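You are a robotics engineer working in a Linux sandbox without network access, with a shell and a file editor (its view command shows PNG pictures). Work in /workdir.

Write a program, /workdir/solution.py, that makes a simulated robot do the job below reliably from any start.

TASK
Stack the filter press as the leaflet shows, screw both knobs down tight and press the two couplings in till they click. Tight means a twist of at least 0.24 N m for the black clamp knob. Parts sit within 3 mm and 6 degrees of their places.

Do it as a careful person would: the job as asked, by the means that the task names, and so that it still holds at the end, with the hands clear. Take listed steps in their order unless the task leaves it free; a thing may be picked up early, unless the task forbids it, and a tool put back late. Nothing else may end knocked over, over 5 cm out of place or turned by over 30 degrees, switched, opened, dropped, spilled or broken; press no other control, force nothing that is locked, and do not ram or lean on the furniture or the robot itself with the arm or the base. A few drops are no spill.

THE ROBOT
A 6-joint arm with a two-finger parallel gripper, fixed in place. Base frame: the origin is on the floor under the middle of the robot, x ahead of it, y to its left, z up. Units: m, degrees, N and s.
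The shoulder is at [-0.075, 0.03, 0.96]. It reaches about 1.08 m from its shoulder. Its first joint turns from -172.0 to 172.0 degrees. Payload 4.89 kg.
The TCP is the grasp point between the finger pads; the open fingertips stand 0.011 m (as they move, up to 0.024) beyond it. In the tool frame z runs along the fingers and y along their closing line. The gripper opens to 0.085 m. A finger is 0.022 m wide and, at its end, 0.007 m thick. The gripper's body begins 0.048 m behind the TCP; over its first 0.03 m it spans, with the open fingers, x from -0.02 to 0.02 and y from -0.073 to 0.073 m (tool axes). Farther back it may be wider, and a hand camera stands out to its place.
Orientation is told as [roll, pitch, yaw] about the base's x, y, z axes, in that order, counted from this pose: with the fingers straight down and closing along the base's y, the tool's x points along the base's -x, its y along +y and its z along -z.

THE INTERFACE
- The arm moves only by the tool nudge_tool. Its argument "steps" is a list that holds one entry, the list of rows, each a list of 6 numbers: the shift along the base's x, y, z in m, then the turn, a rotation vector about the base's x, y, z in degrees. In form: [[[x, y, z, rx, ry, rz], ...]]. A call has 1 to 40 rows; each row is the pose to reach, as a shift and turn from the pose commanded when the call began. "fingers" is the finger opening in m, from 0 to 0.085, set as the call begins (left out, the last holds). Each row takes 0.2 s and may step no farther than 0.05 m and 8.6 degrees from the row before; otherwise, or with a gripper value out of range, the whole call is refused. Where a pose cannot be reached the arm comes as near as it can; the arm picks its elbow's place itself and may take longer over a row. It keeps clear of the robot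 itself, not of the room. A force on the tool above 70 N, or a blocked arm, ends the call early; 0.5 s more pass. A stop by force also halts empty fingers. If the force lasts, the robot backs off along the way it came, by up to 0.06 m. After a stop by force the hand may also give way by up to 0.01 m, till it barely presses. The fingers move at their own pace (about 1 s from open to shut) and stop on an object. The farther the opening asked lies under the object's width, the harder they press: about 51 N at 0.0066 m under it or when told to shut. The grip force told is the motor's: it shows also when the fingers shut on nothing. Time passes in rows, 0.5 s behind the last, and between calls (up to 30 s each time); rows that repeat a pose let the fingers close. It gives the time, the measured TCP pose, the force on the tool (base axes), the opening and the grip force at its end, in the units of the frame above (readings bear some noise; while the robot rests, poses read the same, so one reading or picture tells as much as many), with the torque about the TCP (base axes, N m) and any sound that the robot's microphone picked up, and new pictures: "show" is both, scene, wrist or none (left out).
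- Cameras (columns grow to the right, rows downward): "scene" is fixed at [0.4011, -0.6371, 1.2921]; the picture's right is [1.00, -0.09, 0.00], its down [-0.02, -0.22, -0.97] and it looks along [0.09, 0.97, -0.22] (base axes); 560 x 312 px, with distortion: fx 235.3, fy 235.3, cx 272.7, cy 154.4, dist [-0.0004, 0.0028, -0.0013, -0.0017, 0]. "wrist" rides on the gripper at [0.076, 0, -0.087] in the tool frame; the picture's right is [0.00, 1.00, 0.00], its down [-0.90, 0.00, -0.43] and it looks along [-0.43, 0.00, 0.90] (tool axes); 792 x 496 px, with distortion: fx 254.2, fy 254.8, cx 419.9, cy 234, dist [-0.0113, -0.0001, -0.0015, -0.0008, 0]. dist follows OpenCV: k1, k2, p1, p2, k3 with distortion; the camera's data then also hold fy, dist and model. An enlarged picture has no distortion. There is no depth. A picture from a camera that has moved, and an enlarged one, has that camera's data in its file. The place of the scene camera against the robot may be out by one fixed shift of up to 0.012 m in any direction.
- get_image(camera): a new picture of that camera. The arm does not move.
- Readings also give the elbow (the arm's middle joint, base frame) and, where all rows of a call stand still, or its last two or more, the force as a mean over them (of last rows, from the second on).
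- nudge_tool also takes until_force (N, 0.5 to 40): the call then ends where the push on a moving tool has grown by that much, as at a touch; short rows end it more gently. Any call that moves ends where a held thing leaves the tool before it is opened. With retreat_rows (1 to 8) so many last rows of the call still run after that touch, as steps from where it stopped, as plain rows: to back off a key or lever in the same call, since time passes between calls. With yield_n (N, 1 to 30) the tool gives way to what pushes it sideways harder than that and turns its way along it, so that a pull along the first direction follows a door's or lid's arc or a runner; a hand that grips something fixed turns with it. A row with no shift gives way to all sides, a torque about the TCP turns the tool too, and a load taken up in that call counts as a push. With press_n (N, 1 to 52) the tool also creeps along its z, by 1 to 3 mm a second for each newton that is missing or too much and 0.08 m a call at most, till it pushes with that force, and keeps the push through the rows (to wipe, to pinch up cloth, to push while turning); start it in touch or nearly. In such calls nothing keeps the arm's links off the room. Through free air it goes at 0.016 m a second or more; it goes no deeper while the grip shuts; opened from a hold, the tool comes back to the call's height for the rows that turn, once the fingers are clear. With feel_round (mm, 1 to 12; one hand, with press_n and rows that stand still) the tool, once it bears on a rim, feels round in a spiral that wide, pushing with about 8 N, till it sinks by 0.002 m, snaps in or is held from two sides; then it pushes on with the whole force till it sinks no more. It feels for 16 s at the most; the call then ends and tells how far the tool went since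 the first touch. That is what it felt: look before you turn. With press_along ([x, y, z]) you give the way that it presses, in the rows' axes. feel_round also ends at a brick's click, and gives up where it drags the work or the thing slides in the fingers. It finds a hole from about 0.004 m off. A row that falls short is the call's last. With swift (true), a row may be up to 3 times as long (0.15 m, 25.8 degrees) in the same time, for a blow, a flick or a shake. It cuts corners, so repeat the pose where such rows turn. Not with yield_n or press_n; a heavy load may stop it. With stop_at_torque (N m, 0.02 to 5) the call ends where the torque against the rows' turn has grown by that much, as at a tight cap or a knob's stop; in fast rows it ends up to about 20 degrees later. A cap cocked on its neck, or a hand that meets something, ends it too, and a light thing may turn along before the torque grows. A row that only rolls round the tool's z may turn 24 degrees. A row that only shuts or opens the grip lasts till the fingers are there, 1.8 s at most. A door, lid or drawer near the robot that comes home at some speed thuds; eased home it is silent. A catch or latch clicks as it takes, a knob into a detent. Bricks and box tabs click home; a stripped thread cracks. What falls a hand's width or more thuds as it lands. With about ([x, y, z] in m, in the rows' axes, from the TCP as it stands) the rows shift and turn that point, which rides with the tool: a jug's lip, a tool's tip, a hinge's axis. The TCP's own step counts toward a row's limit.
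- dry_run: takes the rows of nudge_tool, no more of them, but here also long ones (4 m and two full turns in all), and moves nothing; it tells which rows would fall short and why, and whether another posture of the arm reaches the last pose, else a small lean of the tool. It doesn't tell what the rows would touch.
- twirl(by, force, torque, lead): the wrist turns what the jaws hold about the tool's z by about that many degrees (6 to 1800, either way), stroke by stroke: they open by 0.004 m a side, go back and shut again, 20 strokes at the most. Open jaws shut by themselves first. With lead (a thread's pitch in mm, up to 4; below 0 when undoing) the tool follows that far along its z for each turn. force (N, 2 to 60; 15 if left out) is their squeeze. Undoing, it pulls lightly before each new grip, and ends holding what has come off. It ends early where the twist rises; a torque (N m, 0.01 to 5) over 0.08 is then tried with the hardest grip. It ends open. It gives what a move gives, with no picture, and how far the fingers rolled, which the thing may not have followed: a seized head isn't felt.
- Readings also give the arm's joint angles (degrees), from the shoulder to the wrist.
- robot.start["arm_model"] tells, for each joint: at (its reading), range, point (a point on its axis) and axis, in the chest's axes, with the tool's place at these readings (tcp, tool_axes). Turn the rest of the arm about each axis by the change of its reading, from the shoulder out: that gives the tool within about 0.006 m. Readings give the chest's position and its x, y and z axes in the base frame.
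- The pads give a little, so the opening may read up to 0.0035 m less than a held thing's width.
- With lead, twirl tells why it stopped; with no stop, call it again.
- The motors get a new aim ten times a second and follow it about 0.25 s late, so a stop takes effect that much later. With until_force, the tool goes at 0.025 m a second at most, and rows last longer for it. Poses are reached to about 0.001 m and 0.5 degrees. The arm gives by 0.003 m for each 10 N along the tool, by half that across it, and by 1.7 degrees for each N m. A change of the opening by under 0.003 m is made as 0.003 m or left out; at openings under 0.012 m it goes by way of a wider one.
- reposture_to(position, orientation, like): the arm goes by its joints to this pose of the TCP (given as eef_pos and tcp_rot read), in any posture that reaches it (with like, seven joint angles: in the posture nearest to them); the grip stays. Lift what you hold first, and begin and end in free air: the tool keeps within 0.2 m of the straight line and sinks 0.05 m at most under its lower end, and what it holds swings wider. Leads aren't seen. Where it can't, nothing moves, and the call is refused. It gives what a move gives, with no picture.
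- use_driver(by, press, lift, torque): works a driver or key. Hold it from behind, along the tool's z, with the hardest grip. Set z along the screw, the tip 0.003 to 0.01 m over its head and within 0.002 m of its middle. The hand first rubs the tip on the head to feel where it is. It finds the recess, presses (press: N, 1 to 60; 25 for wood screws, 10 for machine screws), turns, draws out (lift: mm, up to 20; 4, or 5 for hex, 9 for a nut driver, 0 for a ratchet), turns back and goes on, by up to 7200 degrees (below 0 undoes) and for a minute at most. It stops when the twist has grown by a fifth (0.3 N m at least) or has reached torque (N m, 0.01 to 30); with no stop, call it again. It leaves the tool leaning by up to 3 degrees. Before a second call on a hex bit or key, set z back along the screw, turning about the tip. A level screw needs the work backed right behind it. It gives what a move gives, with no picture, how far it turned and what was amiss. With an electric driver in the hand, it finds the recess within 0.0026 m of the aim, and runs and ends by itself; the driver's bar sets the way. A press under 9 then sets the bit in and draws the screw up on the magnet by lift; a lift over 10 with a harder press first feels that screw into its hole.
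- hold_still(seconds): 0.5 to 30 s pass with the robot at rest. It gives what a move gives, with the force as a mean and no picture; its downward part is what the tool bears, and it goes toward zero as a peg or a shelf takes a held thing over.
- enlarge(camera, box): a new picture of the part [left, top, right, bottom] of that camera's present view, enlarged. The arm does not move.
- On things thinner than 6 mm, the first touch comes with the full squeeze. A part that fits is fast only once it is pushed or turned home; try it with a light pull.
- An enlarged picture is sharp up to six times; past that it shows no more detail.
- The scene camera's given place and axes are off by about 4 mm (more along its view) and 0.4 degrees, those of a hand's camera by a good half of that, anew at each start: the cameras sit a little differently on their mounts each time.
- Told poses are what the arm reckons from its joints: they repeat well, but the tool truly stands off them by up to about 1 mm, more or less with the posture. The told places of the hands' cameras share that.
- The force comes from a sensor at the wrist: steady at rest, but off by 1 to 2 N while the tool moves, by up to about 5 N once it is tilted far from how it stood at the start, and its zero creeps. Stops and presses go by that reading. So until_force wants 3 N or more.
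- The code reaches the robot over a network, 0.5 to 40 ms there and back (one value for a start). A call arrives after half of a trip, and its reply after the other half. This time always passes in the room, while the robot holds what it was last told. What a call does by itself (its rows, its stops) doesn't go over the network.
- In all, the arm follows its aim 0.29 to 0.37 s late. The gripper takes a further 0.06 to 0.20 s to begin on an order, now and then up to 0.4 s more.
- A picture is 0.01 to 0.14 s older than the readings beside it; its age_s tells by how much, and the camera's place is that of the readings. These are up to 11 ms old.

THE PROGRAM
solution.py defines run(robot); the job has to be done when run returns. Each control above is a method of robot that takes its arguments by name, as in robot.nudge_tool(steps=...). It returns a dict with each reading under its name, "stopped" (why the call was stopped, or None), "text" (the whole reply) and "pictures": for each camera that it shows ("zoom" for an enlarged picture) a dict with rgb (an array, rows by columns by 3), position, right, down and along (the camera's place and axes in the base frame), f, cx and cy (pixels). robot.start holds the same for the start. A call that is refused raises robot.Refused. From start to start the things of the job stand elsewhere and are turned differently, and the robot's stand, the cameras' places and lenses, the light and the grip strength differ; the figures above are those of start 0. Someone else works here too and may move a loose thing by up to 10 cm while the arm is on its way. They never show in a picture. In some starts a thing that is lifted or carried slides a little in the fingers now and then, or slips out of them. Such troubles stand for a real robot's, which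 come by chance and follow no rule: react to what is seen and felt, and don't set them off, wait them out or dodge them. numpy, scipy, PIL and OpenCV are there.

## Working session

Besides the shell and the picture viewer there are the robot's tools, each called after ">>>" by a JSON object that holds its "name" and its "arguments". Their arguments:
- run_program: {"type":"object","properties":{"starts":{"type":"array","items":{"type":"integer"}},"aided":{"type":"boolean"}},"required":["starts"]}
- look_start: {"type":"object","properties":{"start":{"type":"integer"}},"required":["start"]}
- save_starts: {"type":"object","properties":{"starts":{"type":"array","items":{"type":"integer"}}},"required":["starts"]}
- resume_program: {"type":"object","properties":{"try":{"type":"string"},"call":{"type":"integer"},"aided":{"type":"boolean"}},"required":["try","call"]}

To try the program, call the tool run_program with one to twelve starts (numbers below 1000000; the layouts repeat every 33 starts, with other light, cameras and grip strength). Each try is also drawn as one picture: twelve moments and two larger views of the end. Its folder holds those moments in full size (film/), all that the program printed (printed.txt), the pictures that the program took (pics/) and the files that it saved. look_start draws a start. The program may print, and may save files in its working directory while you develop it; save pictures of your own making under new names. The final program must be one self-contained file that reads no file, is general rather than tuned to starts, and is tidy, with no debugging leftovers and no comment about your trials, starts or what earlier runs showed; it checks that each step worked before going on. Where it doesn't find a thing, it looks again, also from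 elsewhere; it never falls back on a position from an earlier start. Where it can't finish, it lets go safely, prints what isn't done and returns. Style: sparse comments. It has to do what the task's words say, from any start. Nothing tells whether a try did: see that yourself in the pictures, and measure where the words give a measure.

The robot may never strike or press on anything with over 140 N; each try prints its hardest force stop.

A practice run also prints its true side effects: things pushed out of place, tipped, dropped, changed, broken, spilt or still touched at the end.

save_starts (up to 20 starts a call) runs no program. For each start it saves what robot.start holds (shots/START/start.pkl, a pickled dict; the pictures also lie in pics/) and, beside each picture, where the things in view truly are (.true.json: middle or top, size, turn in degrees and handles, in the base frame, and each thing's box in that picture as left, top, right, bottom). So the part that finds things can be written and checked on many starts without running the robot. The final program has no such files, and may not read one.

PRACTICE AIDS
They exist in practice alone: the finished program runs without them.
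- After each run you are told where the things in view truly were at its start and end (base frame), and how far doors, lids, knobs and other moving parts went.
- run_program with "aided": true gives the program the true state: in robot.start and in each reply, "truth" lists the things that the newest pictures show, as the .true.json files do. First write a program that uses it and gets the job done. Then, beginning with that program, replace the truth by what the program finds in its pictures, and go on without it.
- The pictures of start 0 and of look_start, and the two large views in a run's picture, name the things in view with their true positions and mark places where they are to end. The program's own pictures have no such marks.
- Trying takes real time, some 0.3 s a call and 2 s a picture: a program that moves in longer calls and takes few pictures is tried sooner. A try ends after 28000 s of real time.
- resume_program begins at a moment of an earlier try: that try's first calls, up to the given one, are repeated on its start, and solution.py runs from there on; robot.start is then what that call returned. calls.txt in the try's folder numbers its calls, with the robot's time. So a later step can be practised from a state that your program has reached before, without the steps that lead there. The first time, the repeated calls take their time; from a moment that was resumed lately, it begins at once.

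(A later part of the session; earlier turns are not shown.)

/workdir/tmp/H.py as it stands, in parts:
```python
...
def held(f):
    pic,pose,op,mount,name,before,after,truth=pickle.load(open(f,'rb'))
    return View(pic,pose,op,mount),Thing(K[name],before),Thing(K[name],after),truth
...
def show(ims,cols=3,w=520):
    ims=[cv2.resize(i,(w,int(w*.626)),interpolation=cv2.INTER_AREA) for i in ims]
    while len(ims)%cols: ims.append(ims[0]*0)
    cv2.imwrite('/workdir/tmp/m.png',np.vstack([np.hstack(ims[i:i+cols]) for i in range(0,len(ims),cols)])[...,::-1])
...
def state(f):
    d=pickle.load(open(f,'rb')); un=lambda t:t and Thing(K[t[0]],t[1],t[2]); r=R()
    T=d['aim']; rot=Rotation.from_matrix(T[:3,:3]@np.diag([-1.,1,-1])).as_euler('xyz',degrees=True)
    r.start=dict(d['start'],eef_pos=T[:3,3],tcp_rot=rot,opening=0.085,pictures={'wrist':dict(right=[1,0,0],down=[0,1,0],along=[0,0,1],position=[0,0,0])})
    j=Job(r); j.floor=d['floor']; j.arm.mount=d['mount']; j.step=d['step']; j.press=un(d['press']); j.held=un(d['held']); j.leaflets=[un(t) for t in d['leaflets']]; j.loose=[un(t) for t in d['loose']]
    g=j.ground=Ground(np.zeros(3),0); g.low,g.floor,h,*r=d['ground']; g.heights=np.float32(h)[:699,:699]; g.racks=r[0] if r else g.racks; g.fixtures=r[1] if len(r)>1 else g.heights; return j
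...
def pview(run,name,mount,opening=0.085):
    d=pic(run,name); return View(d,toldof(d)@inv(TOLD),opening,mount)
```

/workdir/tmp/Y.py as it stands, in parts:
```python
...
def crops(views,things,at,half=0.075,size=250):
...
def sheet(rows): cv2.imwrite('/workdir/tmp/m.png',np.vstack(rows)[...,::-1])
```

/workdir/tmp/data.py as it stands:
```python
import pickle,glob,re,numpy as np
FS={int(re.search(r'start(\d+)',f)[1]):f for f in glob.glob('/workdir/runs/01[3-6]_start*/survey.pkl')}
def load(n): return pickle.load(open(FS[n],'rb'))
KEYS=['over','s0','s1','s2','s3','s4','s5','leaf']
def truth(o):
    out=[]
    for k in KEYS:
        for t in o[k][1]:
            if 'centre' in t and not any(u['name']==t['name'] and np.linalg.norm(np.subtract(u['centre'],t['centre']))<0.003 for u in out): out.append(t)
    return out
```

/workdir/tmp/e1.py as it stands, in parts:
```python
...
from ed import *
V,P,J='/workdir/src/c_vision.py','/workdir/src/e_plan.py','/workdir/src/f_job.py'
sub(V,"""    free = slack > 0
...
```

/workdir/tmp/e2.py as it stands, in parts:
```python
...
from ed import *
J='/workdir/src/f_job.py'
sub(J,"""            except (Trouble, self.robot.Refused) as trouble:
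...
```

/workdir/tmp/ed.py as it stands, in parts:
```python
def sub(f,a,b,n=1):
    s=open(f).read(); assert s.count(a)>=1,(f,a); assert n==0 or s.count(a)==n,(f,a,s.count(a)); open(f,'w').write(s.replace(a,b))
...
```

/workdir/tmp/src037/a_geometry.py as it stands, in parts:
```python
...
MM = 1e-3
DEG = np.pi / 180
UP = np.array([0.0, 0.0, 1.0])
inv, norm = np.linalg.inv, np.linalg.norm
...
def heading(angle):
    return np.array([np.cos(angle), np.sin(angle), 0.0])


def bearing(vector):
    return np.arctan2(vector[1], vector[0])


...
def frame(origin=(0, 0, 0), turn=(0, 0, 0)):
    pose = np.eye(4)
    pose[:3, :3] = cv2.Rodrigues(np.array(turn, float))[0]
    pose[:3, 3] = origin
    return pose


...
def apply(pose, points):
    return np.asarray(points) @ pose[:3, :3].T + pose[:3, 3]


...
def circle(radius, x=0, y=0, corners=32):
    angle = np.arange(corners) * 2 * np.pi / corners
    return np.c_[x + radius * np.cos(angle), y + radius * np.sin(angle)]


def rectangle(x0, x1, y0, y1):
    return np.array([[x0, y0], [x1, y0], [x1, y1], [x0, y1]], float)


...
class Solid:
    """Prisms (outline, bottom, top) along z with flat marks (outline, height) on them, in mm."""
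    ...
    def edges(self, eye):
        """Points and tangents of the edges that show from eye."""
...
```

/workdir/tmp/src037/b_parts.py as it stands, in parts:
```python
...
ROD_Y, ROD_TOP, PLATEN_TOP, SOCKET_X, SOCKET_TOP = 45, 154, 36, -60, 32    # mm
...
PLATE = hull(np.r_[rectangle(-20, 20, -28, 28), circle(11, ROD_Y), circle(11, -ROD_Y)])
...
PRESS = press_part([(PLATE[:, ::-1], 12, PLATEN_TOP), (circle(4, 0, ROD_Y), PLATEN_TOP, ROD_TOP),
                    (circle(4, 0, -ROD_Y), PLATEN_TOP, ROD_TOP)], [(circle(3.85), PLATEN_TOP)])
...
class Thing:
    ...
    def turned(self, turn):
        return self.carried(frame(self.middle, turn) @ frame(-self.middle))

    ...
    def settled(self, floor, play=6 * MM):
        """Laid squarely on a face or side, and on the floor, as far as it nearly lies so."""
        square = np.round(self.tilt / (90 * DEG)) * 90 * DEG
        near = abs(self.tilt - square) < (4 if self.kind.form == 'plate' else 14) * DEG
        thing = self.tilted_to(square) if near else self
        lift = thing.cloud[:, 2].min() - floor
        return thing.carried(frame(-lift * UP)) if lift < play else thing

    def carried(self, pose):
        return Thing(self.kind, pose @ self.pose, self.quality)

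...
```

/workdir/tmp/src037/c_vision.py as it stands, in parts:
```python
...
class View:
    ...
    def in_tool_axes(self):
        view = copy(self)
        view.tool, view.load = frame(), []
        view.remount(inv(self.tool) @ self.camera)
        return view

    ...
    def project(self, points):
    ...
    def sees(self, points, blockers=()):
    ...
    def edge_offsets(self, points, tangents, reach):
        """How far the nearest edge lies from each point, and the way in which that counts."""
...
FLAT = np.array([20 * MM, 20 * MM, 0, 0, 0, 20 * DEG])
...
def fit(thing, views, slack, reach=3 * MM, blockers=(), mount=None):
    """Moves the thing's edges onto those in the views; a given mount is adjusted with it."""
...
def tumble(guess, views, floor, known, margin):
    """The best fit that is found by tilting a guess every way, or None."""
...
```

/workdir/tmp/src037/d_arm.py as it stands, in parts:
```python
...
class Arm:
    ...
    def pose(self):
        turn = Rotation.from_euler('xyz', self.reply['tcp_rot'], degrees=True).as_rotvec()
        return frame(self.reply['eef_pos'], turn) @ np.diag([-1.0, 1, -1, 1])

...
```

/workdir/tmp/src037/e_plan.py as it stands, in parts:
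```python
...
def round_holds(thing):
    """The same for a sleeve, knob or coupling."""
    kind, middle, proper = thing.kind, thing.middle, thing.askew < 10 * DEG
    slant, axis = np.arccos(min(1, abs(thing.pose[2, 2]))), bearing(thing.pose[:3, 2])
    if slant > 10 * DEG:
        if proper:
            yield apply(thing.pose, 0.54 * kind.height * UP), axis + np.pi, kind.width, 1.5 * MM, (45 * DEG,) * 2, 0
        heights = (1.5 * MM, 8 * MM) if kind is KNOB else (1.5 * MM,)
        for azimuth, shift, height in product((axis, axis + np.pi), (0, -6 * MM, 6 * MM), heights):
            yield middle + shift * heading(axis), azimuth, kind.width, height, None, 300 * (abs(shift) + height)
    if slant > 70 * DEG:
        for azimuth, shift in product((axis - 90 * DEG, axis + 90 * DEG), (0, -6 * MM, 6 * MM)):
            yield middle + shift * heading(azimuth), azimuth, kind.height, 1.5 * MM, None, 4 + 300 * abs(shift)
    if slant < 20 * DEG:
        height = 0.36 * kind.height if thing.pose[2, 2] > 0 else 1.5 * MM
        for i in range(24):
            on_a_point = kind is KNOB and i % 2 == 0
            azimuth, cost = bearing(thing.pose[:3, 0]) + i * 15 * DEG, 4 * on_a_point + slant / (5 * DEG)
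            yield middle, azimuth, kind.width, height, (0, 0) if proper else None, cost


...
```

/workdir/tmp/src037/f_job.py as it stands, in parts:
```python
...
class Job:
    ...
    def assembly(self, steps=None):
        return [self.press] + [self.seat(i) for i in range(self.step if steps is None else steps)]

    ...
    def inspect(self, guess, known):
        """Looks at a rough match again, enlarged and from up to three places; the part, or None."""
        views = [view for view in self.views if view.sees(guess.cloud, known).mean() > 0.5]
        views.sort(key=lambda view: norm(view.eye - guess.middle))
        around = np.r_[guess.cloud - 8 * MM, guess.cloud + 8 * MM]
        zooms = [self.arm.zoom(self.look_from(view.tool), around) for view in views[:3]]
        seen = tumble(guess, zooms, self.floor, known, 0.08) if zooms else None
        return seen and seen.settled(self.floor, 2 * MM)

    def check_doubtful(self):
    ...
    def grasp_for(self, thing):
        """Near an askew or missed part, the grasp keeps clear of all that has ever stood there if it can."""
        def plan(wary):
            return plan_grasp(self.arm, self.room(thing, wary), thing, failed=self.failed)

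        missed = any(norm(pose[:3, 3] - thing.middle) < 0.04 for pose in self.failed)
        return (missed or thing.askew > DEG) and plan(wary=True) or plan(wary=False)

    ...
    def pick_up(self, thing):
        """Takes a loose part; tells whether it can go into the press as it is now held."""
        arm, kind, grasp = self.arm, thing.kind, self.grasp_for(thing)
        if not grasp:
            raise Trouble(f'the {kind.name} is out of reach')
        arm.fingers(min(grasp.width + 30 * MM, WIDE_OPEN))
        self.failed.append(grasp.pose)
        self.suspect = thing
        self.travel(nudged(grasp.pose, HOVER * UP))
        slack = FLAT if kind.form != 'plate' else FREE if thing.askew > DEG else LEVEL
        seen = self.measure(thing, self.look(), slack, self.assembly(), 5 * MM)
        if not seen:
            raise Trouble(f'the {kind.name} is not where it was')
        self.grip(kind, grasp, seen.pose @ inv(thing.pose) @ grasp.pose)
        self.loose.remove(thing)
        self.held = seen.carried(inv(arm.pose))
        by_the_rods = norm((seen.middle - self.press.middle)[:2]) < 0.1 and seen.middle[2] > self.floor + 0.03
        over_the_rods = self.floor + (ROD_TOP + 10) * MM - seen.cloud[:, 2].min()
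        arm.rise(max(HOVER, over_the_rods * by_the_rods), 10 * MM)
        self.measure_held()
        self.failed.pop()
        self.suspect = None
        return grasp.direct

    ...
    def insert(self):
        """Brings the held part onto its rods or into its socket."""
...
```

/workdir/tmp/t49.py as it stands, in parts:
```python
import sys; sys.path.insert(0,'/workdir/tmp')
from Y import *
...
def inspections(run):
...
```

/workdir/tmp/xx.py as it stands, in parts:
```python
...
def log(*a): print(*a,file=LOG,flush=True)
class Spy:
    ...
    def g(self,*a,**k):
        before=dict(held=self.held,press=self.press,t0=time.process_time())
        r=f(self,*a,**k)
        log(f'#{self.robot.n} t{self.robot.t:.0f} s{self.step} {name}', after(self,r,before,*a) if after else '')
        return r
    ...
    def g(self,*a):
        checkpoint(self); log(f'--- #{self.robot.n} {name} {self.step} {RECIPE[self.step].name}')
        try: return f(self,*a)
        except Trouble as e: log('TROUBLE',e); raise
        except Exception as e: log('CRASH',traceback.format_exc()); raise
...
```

```bash
cd /workdir; export OMP_NUM_THREADS=1; cat > tmp/e3.py <<'E'
import sys; sys.path.insert(0,'/workdir/tmp')
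from ed import *
B,P,J='/workdir/src/b_parts.py','/workdir/src/e_plan.py','/workdir/src/f_job.py'
sub(P,"""    if slant < 20 * DEG:
        height = 0.36""","""    if slant >= 20 * DEG:
        for azimuth, shift in product(axis + np.arange(7.5, 360, 15) * DEG, (0, -6 * MM)):
            along, across = heading(azimuth), heading(azimuth + 90 * DEG)
            offsets = thing.cloud - middle - shift * along
            reach = offsets[np.abs(offsets @ along) < 11 * MM] @ across
            point = middle + shift * along + (reach.max() + reach.min()) / 2 * across
            yield point, azimuth, np.ptp(reach), 3 * MM, None, 14 - 300 * shift
    else:
        height = 0.36""")
sub(J,"""        return seen and seen.settled(self.floor, 2 * MM)
""","""        if not seen:
            return None
        square = fit(seen.settled(self.floor, 2 * MM), zooms, FLAT, 2 * MM, known)
        return square if square.quality > seen.quality - 0.08 else seen
""")
sub(B,"""    def carried(self, pose):""","""    def gripped(self):
        \"\"\"In tool axes: the fingers turn a round part that lies nearly square to them fully so.\"\"\"
        x, y, z = axis = self.pose[:3, 2]
        if self.kind.form == 'plate' or abs(y) > 0.25:
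            return self
        return self.turned(np.cross(axis, (x, 0, z)))

    def carried(self, pose):""")
sub(J,"self.held = seen.carried(inv(arm.pose))","self.held = seen.carried(inv(arm.pose)).gripped()")
E
python3 tmp/e3.py; cat > tmp/t50.py <<'E'
from Y import *
from t49 import inspections
for run,call in (('037_start9',477),('037_start10',453),('037_start10',482),('037_start13',623),('037_start13',664)):
    c=next(c for c in inspections(run) if c['call']==call)
    st=sorted(glob.glob(f'/workdir/runs/{run}/state*.pkl')); j=state([f for f in st if int(f[-8:-4])<=call][-1]); j.step=c['step']; j.placed=None
    j.loose=[t for t in j.loose if norm(t.middle-c['at'])>0.015]
    k=c['kind']; zs=[pview(run,n,j.arm.mount) for n in c['zooms']]
    for z,n in zip(zs,c['zooms']): z.tone=pview(run,f"{int(n.split('_')[0])-1:03d}_wrist",j.arm.mount).tone
    known=j.known(); seen=tumble(Thing(k,frame(c['at']-k.height/2*UP)),zs,j.floor,known,0.08)
    square=fit(seen.settled(j.floor,2*MM),zs,FLAT,2*MM,known); print(run,call,f'{seen.quality:.2f} {seen.tilt/DEG:.0f} square {square.quality:.2f} {square.tilt/DEG:.0f}')
    t=square if square.quality>seen.quality-0.08 else seen; j.loose.append(t)
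    loc=t.carried(inv(j.press.pose)); print('  press frame',loc.middle*1e3,bearing(loc.pose[:3,2])/DEG)
    t0=time.time(); g=j.grasp_for(t); print('  ',g and (g.cost,g.width,g.opening,g.direct,(inv(j.press.pose)@g.pose)[:3,[0,2]].T),time.time()-t0)
    if run=='037_start9': sheet([crops(zs,[t],t.middle,0.06,450)])
E
cd tmp; python3 t50.py
```

```text
037_start9 477 0.82 89 square 0.83 90
  press frame [-38.6739 -23.306   22.8789] 125.58191883171793
   None 2.701828718185425
037_start10 453 0.93 10 square 0.65 0
  press frame [-125.7224 -219.4062   12.4029] -156.4976663841644
   (np.float64(7.593252860631045), 0.018000000000000002, 0.034, np.True_, array([[-0.933 , -0.3599, -0.    ],
       [-0.    , -0.    , -1.    ]])) 0.17908334732055664
037_start10 482 0.98 10 square 0.71 0
  press frame [-125.5905 -219.3291   12.5034] -156.84203189451623
   (np.float64(16.131972764048392), 0.018000000000000002, 0.034, False, array([[-0.9194, -0.3933,  0.    ],
       [-0.    , -0.    , -1.    ]])) 0.3204057216644287
037_start13 623 0.90 88 square 0.88 90
  press frame [ 135.3703 -312.2766    8.9515] 10.935030551171627
   (np.float64(26.27496901048022), 0.018000000000000002, 0.034, False, array([[-0.9818, -0.1897,  0.    ],
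       [ 0.    , -0.    , -1.    ]])) 0.3150675296783447
037_start13 664 0.79 85 square 0.90 90
  press frame [  -3.7582 -302.5402    8.9576] -4.945961851066757
   (np.float64(14.691915352747223), 0.018000000000000002, 0.034, False, array([[ 0.8935, -0.0773, -0.4423],
       [-0.4406,  0.0381, -0.8969]])) 0.3379027843475342
```

View /workdir/tmp/m.png

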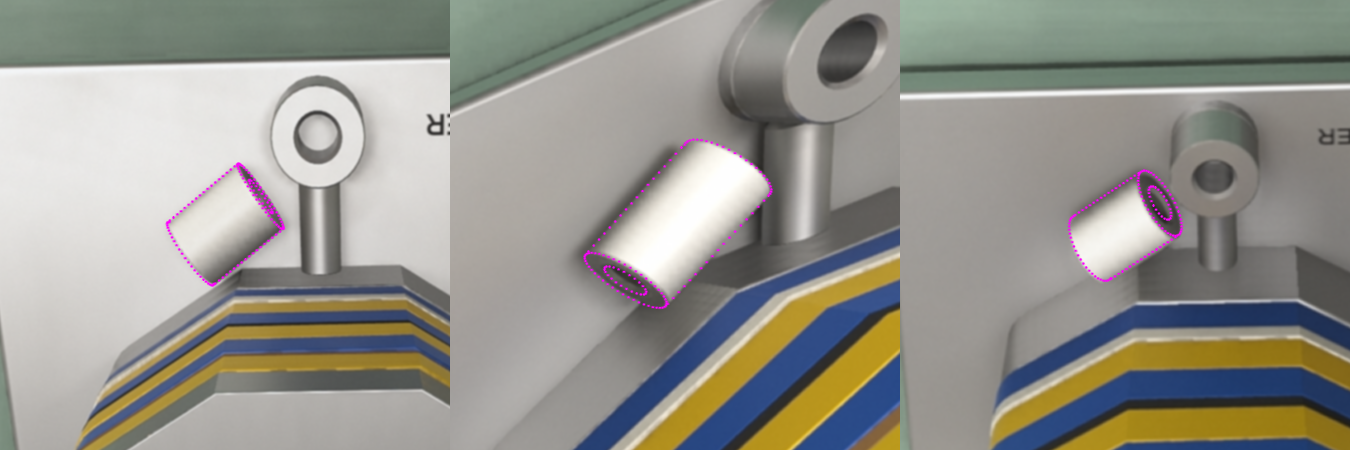

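```bash
cd /workdir; export OMP_NUM_THREADS=1; cat > tmp/q.py <<'E'
import re,glob,sys,collections,numpy as np
D=collections.defaultdict(list)
for f in [f for p in sys.argv[1:] for f in glob.glob(f'/workdir/runs/{p}*/log.txt')]:
    run=f.split('/')[-2]; step=0
    for l in open(f):
        m=re.match(r'--- #\d+ \w+ (\d+)',l)
        if m: step=int(m[1])
        m=re.match(r'#(\d+)   measure (.*?) (?:q([\d.]+)|NONE)',l)
        if m: D['measure '+m[2]+(f' s{step:02d}' if m[2]=='press' else '')].append((float(m[3] or 0),run[1:],m[1]))
        m=re.match(r'#(\d+) t\d+ s\d+ measure_held (.*?) q([\d.]+)',l)
        if m: D['held '+m[2]].append((float(m[3]),run[1:],m[1]))
        m=re.match(r'#(\d+) t\d+ s(\d+) sight q([\d.]+)',l)
        if m: D[f'sight {int(m[2]):02d}'].append((float(m[3]),run[1:],m[1]))
for k in sorted(D):
    v=sorted(D[k]); q=np.array([x[0] for x in v if x[0]]); print(f'{k:26s} n{len(v):3d} none {sum(x[0]==0 for x in v)} min {q.min():.2f} p10 {np.percentile(q,10):.2f} med {np.median(q):.2f}',[f'{r}#{c}'.replace('start','') for x,r,c in v[:2]])
E
python3 tmp/q.py 037 035
```

```text
held black pad             n 52 none 0 min 0.82 p10 0.85 med 0.89 ['35_18#173', '35_18#177']
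held blue plate            n161 none 0 min 0.78 p10 0.82 med 0.88 ['35_16#133', '35_19#97']
held brown pad             n 51 none 0 min 0.85 p10 0.88 med 0.90 ['35_17#275', '37_20#408']
held green coupling        n 83 none 0 min 0.62 p10 0.68 med 0.74 ['37_20#876', '37_0#684']
held head plate            n 67 none 0 min 0.82 p10 0.86 med 0.89 ['37_13#537', '35_21#444']
held knob                  n150 none 0 min 0.66 p10 0.73 med 0.79 ['37_1#718', '37_20#751']
held red coupling          n 70 none 0 min 0.50 p10 0.66 med 0.74 ['37_0#752', '37_0#756']
held sleeve                n143 none 0 min 0.51 p10 0.60 med 0.72 ['37_27#390', '37_27#477']
held white pad             n 52 none 0 min 0.87 p10 0.88 med 0.91 ['35_12#131', '35_18#99']
held yellow frame          n211 none 0 min 0.85 p10 0.89 med 0.93 ['37_29#176', '35_23#352']
measure black pad          n 29 none 0 min 0.86 p10 0.94 med 0.97 ['35_19#65', '35_19#319']
measure blue plate         n 89 none 1 min 0.56 p10 0.93 med 0.97 ['37_27#65', '35_16#126']
measure brown pad          n 27 none 0 min 0.98 p10 0.99 med 0.99 ['35_19#398', '35_22#256']
measure green coupling     n 39 none 0 min 0.53 p10 0.56 med 0.64 ['35_18#717', '37_13#851']
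measure head plate         n 71 none 6 min 0.67 p10 0.74 med 0.84 ['35_18#812', '35_18#835']
measure knob               n 92 none 3 min 0.57 p10 0.69 med 0.77 ['37_1#517', '37_1#655']
measure press s00          n 25 none 1 min 0.65 p10 0.65 med 0.73 ['37_13#118', '35_25#86']
measure press s01          n 28 none 0 min 0.80 p10 0.84 med 0.88 ['35_19#132', '37_29#159']
measure press s02          n 25 none 0 min 0.75 p10 0.80 med 0.86 ['35_21#166', '35_19#257']
measure press s03          n 24 none 0 min 0.76 p10 0.79 med 0.84 ['37_10#172', '35_19#312']
measure press s04          n 24 none 0 min 0.70 p10 0.77 med 0.82 ['35_19#340', '37_10#198']
measure press s05          n 24 none 0 min 0.74 p10 0.81 med 0.88 ['35_24#224', '37_29#316']
measure press s06          n 24 none 0 min 0.74 p10 0.77 med 0.83 ['37_10#254', '35_24#252']
measure press s07          n 24 none 0 min 0.74 p10 0.80 med 0.88 ['37_29#370', '35_19#418']
measure press s08          n 26 none 0 min 0.72 p10 0.76 med 0.84 ['35_24#323', '35_21#431']
measure press s09          n 25 none 0 min 0.68 p10 0.73 med 0.80 ['35_24#349', '35_25#386']
measure press s10          n 29 none 0 min 0.63 p10 0.65 med 0.72 ['35_24#375', '35_19#531']
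measure press s11          n 45 none 0 min 0.60 p10 0.66 med 0.71 ['37_20#704', '37_6#457']
measure press s12          n 29 none 0 min 0.59 p10 0.63 med 0.68 ['35_24#476', '35_8#459']
measure press s13          n 66 none 0 min 0.62 p10 0.66 med 0.70 ['35_24#571', '35_24#529']
measure press s14          n 17 none 0 min 0.60 p10 0.72 med 0.79 ['37_29#650', '37_20#939']
measure press s15          n 15 none 0 min 0.76 p10 0.78 med 0.83 ['37_1#939', '35_18#954']
measure red coupling       n 31 none 1 min 0.56 p10 0.59 med 0.65 ['37_29#739', '35_18#906']
measure sleeve             n 97 none 11 min 0.58 p10 0.78 med 0.93 ['35_16#781', '35_18#371']
measure white pad          n 31 none 0 min 0.95 p10 0.95 med 0.96 ['35_23#94', '37_20#94']
measure yellow frame       n121 none 0 min 0.88 p10 0.92 med 0.96 ['37_20#507', '35_16#350']
sight 00                   n 24 none 0 min 0.92 p10 0.96 med 0.98 ['37_13#139', '35_18#84']
sight 01                   n 24 none 0 min 0.93 p10 0.96 med 0.98 ['35_18#110', '37_1#113']
sight 02                   n 24 none 0 min 0.95 p10 0.96 med 0.97 ['37_1#141', '37_26#139']
sight 03                   n 24 none 0 min 0.93 p10 0.96 med 0.98 ['35_12#194', '37_4#195']
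sight 04                   n 24 none 0 min 0.92 p10 0.97 med 0.98 ['37_1#219', '37_20#286']
sight 05                   n 24 none 0 min 0.98 p10 0.99 med 0.99 ['37_10#228', '35_19#368']
sight 06                   n 24 none 0 min 0.97 p10 0.98 med 0.99 ['37_1#290', '35_19#394']
sight 07                   n 24 none 0 min 0.95 p10 0.96 med 0.99 ['35_16#588', '35_17#290']
sight 08                   n 24 none 0 min 0.99 p10 0.99 med 1.00 ['35_16#644', '35_23#391']
sight 09                   n 24 none 0 min 0.88 p10 0.92 med 0.95 ['35_25#388', '37_10#388']
sight 10                   n 24 none 0 min 0.83 p10 0.87 med 0.94 ['37_1#396', '37_0#457']
sight 11                   n 21 none 0 min 0.72 p10 0.79 med 0.88 ['37_13#708', '37_29#494']
sight 12                   n 22 none 0 min 0.88 p10 0.90 med 0.93 ['37_6#567', '37_29#525']
sight 13                   n 13 none 0 min 0.89 p10 0.89 med 0.94 ['37_29#571', '37_6#747']
```

```bash
cd /workdir; export OMP_NUM_THREADS=1; cat >> tmp/Y.py <<'E'
def picname(run,call):
    names=[f[:-4] for f in sorted(os.listdir(f'/workdir/runs/{run}/pics'),key=lambda s:int(s.split('_')[0])) if f.endswith('png') and 'scene' not in f]
    calls=[l.split() for l in open(f'/workdir/runs/{run}/calls.txt') if l[0].isdigit()]
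    return names[sum(c[3] in('get_image','enlarge') for c in calls if int(c[0])<=call)]
def state_at(run,call):
    return state([f for f in sorted(glob.glob(f'/workdir/runs/{run}/state*.pkl')) if int(f[-8:-4])<=call][-1])
def marks(v,t,blockers=(),r=2):
    im=v.image.clip(0,255).astype(np.uint8).copy()
    P,T=t.kind.solid.edges(apply(inv(t.pose),v.eye)); P,T=apply(t.pose,P),T@t.pose[:3,:3].T; s=v.sees(P,blockers); P,T=P[s],T[s]
    o,_,n=v.edge_offsets(P,T,0.8*MM)
    for u,ok in zip(v.project(P),np.abs(o/n)<1.8): cv2.circle(im,tuple(np.round(u*16).astype(int).tolist()),16*r,(0,220,0) if ok else (255,0,255),-1,cv2.LINE_AA,4)
    return im
E
cat > tmp/t52.py <<'E'
from Y import *
ims=[]
for run,call in (('037_start13',118),('037_start20',704),('035_start24',476),('037_start29',650)):
    j=state_at(run,call); v=pview(run,picname(run,call),j.arm.mount); bl=j.assembly()[1:]
    t=fit(j.press,[v],FLAT,5*MM,bl); print(t.quality); ims.append(marks(v,t,bl))
show(ims,2,790)
E
cd tmp; python3 t52.py
```

```text
0.5943396226415094
0.6385135135135135
0.61003861003861
0.6318840579710145
```

View /workdir/tmp/m.png

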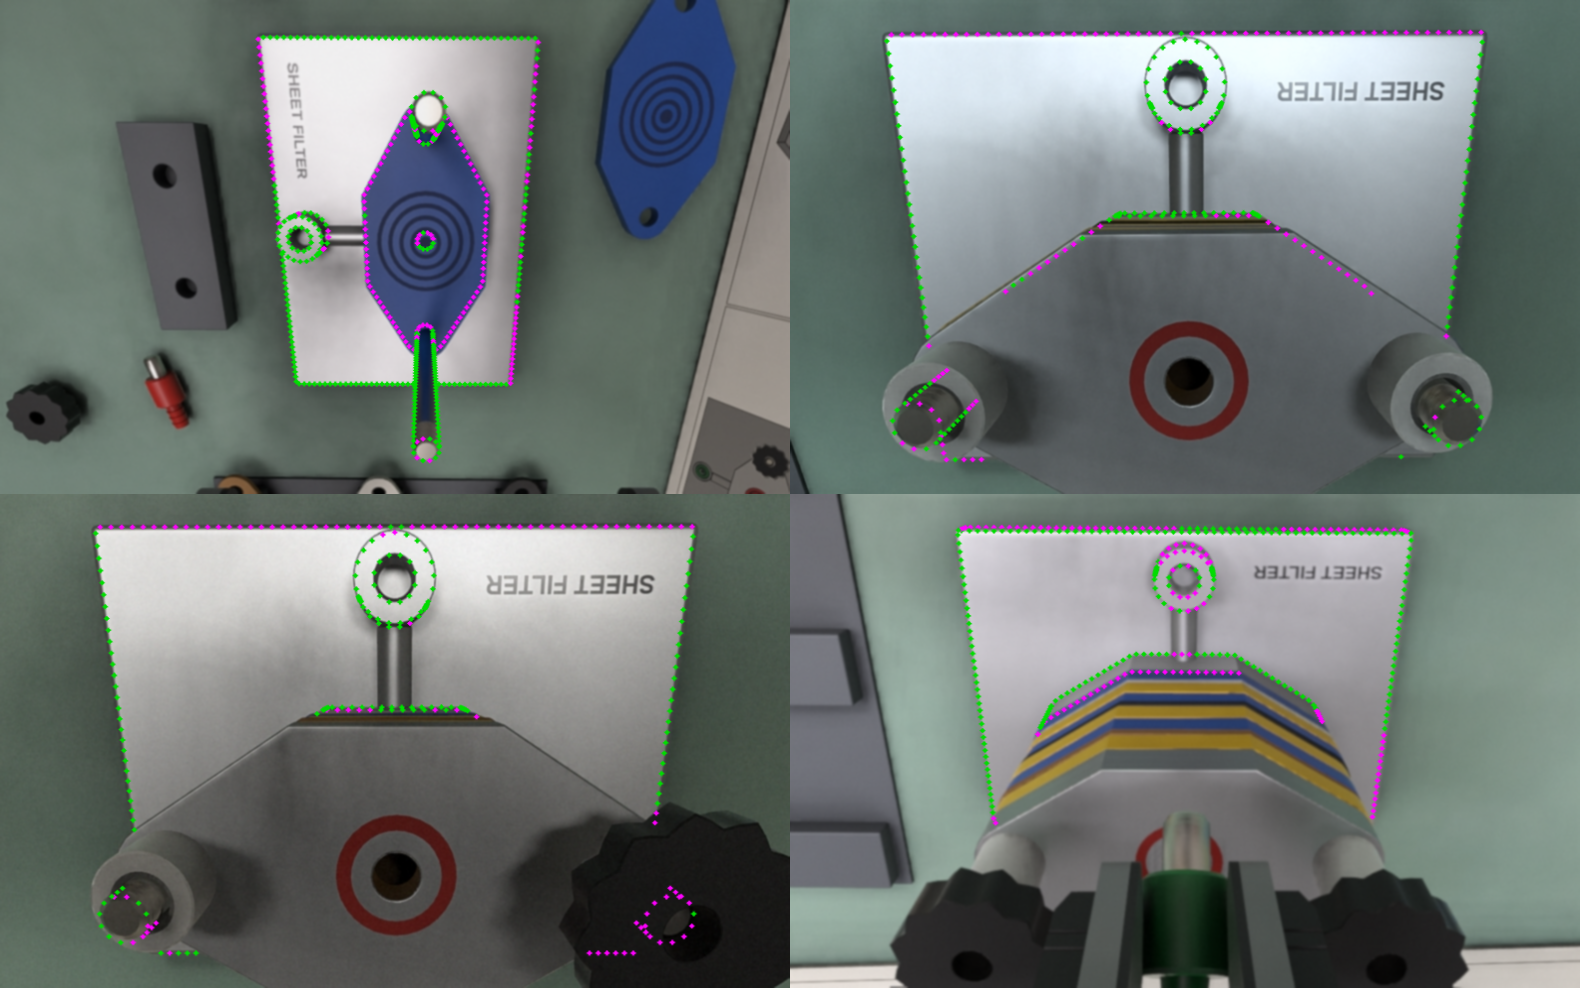

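```bash
cd /workdir; export OMP_NUM_THREADS=1; cat > tmp/t53.py <<'E'
from Y import *
import S
cases=[]
for run in sorted(os.path.basename(r) for r in glob.glob('/workdir/runs/03[57]_start*'))[::2]:
    L=open(f'/workdir/runs/{run}/log.txt').read().split('\n')
    for i,l in enumerate(L):
        m=re.match(r'#(\d+)   measure press q',l)
        if m and 'insert' in L[i-1]+L[i-2] and 'held' not in L[i+1]:
            j=state_at(run,int(m[1]))
            if j.step in (0,3,9,10,11,12,13): cases.append((j.step,j.press,j.assembly(j.step+1)[1:],pview(run,picname(run,int(m[1])),j.arm.mount)))
def model(x0,x1,y,top):
    foot=[(rectangle(x0,x1,-y,y),0,top),(circle(10.5,SOCKET_X),12,SOCKET_TOP)]
    return Solid(foot+[(PLATE[:,::-1],12,PLATEN_TOP),(circle(4,0,ROD_Y),PLATEN_TOP,ROD_TOP),(circle(4,0,-ROD_Y),PLATEN_TOP,ROD_TOP)],[(circle(5.6,SOCKET_X),SOCKET_TOP),(circle(3.85),PLATEN_TOP)],3.0)
steps=np.array([c[0] for c in cases]); print(len(cases))
for a in ((-74.5,50,84,12),(-74,50,84,12),(-73.6,50,84,12),(-74,49.6,83.7,12),(-73.6,49.6,83.6,12),(-75,50,84,12)):
    PRESS.solid=model(*a); r=[fit(p,[v],FLAT,5*MM,bl) for s,p,bl,v in cases]; q=np.array([t.quality for t in r])
    print(a,'min %.2f'%q.min(),{int(s):round(float(np.median(q[steps==s])),2) for s in sorted(set(steps))},(np.median([apply(inv(c[1].pose),t.pose[:3,3]) for c,t in zip(cases,r)],0)*1e3).round(2))
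E
cd tmp; python3 t53.py; python3 -c "
import json
print([u for u in json.load(open('/workdir/shots/1/pics/000_scene.true.json'))['things'] if 'press' in u['name'] or 'coupling' in u['name']])"
cat > t54.py <<'E'
from Y import *
ims=[]
for run,call in (('037_start27',390),('037_start27',477),('037_start0',752),('037_start20',876)):
    v,a,b,_=held(f'/workdir/runs/{run}/held{call:04d}.pkl'); v=v.in_tool_axes(); ims.append(marks(v,b,r=3))
for run,call in (('035_start18',717),('037_start13',851)):
    j=state_at(run,call); v=pview(run,picname(run,call),j.arm.mount,0.046); t=min((t for t in j.loose if t.kind.form=='coupling'),key=lambda t:norm(v.project(t.middle)-v.size/2))
    t=fit(t,[v],FLAT,5*MM); print(t.quality); ims.append(marks(v,t,r=3))
show(ims,2,700)
E
python3 t54.py
```

```text
59
(-74.5, 50, 84, 12) min 0.68 {0: 0.83, 3: 0.86, 9: 0.85, 10: 0.76, 11: 0.74} [-0.14  0.02  0.  ]
(-74, 50, 84, 12) min 0.64 {0: 0.84, 3: 0.87, 9: 0.86, 10: 0.88, 11: 0.89} [-0.23  0.03  0.  ]
(-73.6, 50, 84, 12) min 0.57 {0: 0.74, 3: 0.75, 9: 0.74, 10: 0.87, 11: 0.87} [-0.46 -0.    0.  ]
(-74, 49.6, 83.7, 12) min 0.56 {0: 0.7, 3: 0.69, 9: 0.69, 10: 0.76, 11: 0.76} [-0.26  0.2   0.  ]
(-73.6, 49.6, 83.6, 12) min 0.53 {0: 0.63, 3: 0.61, 9: 0.71, 10: 0.71, 11: 0.69} [-0.49  0.31  0.  ]
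(-75, 50, 84, 12) min 0.57 {0: 0.76, 3: 0.75, 9: 0.7, 10: 0.89, 11: 0.91} [-0.32  0.05  0.  ]
[{'name': 'red inlet coupling', 'centre': [0.465, 0.644, 0.748], 'size': [0.017, 0.017, 0.046], 'yaw': 59.0, 'tilt': 90, 'foot_top_z': [0.738, 0.759], 'box': [400, 93, 409, 98]}, {'name': 'green outlet coupling', 'centre': [0.399, 0.518, 0.748], 'size': [0.017, 0.017, 0.046], 'yaw': -35.0, 'tilt': 90, 'foot_top_z': [0.738, 0.759]}]
0.5330396475770925
0.5418502202643172
```

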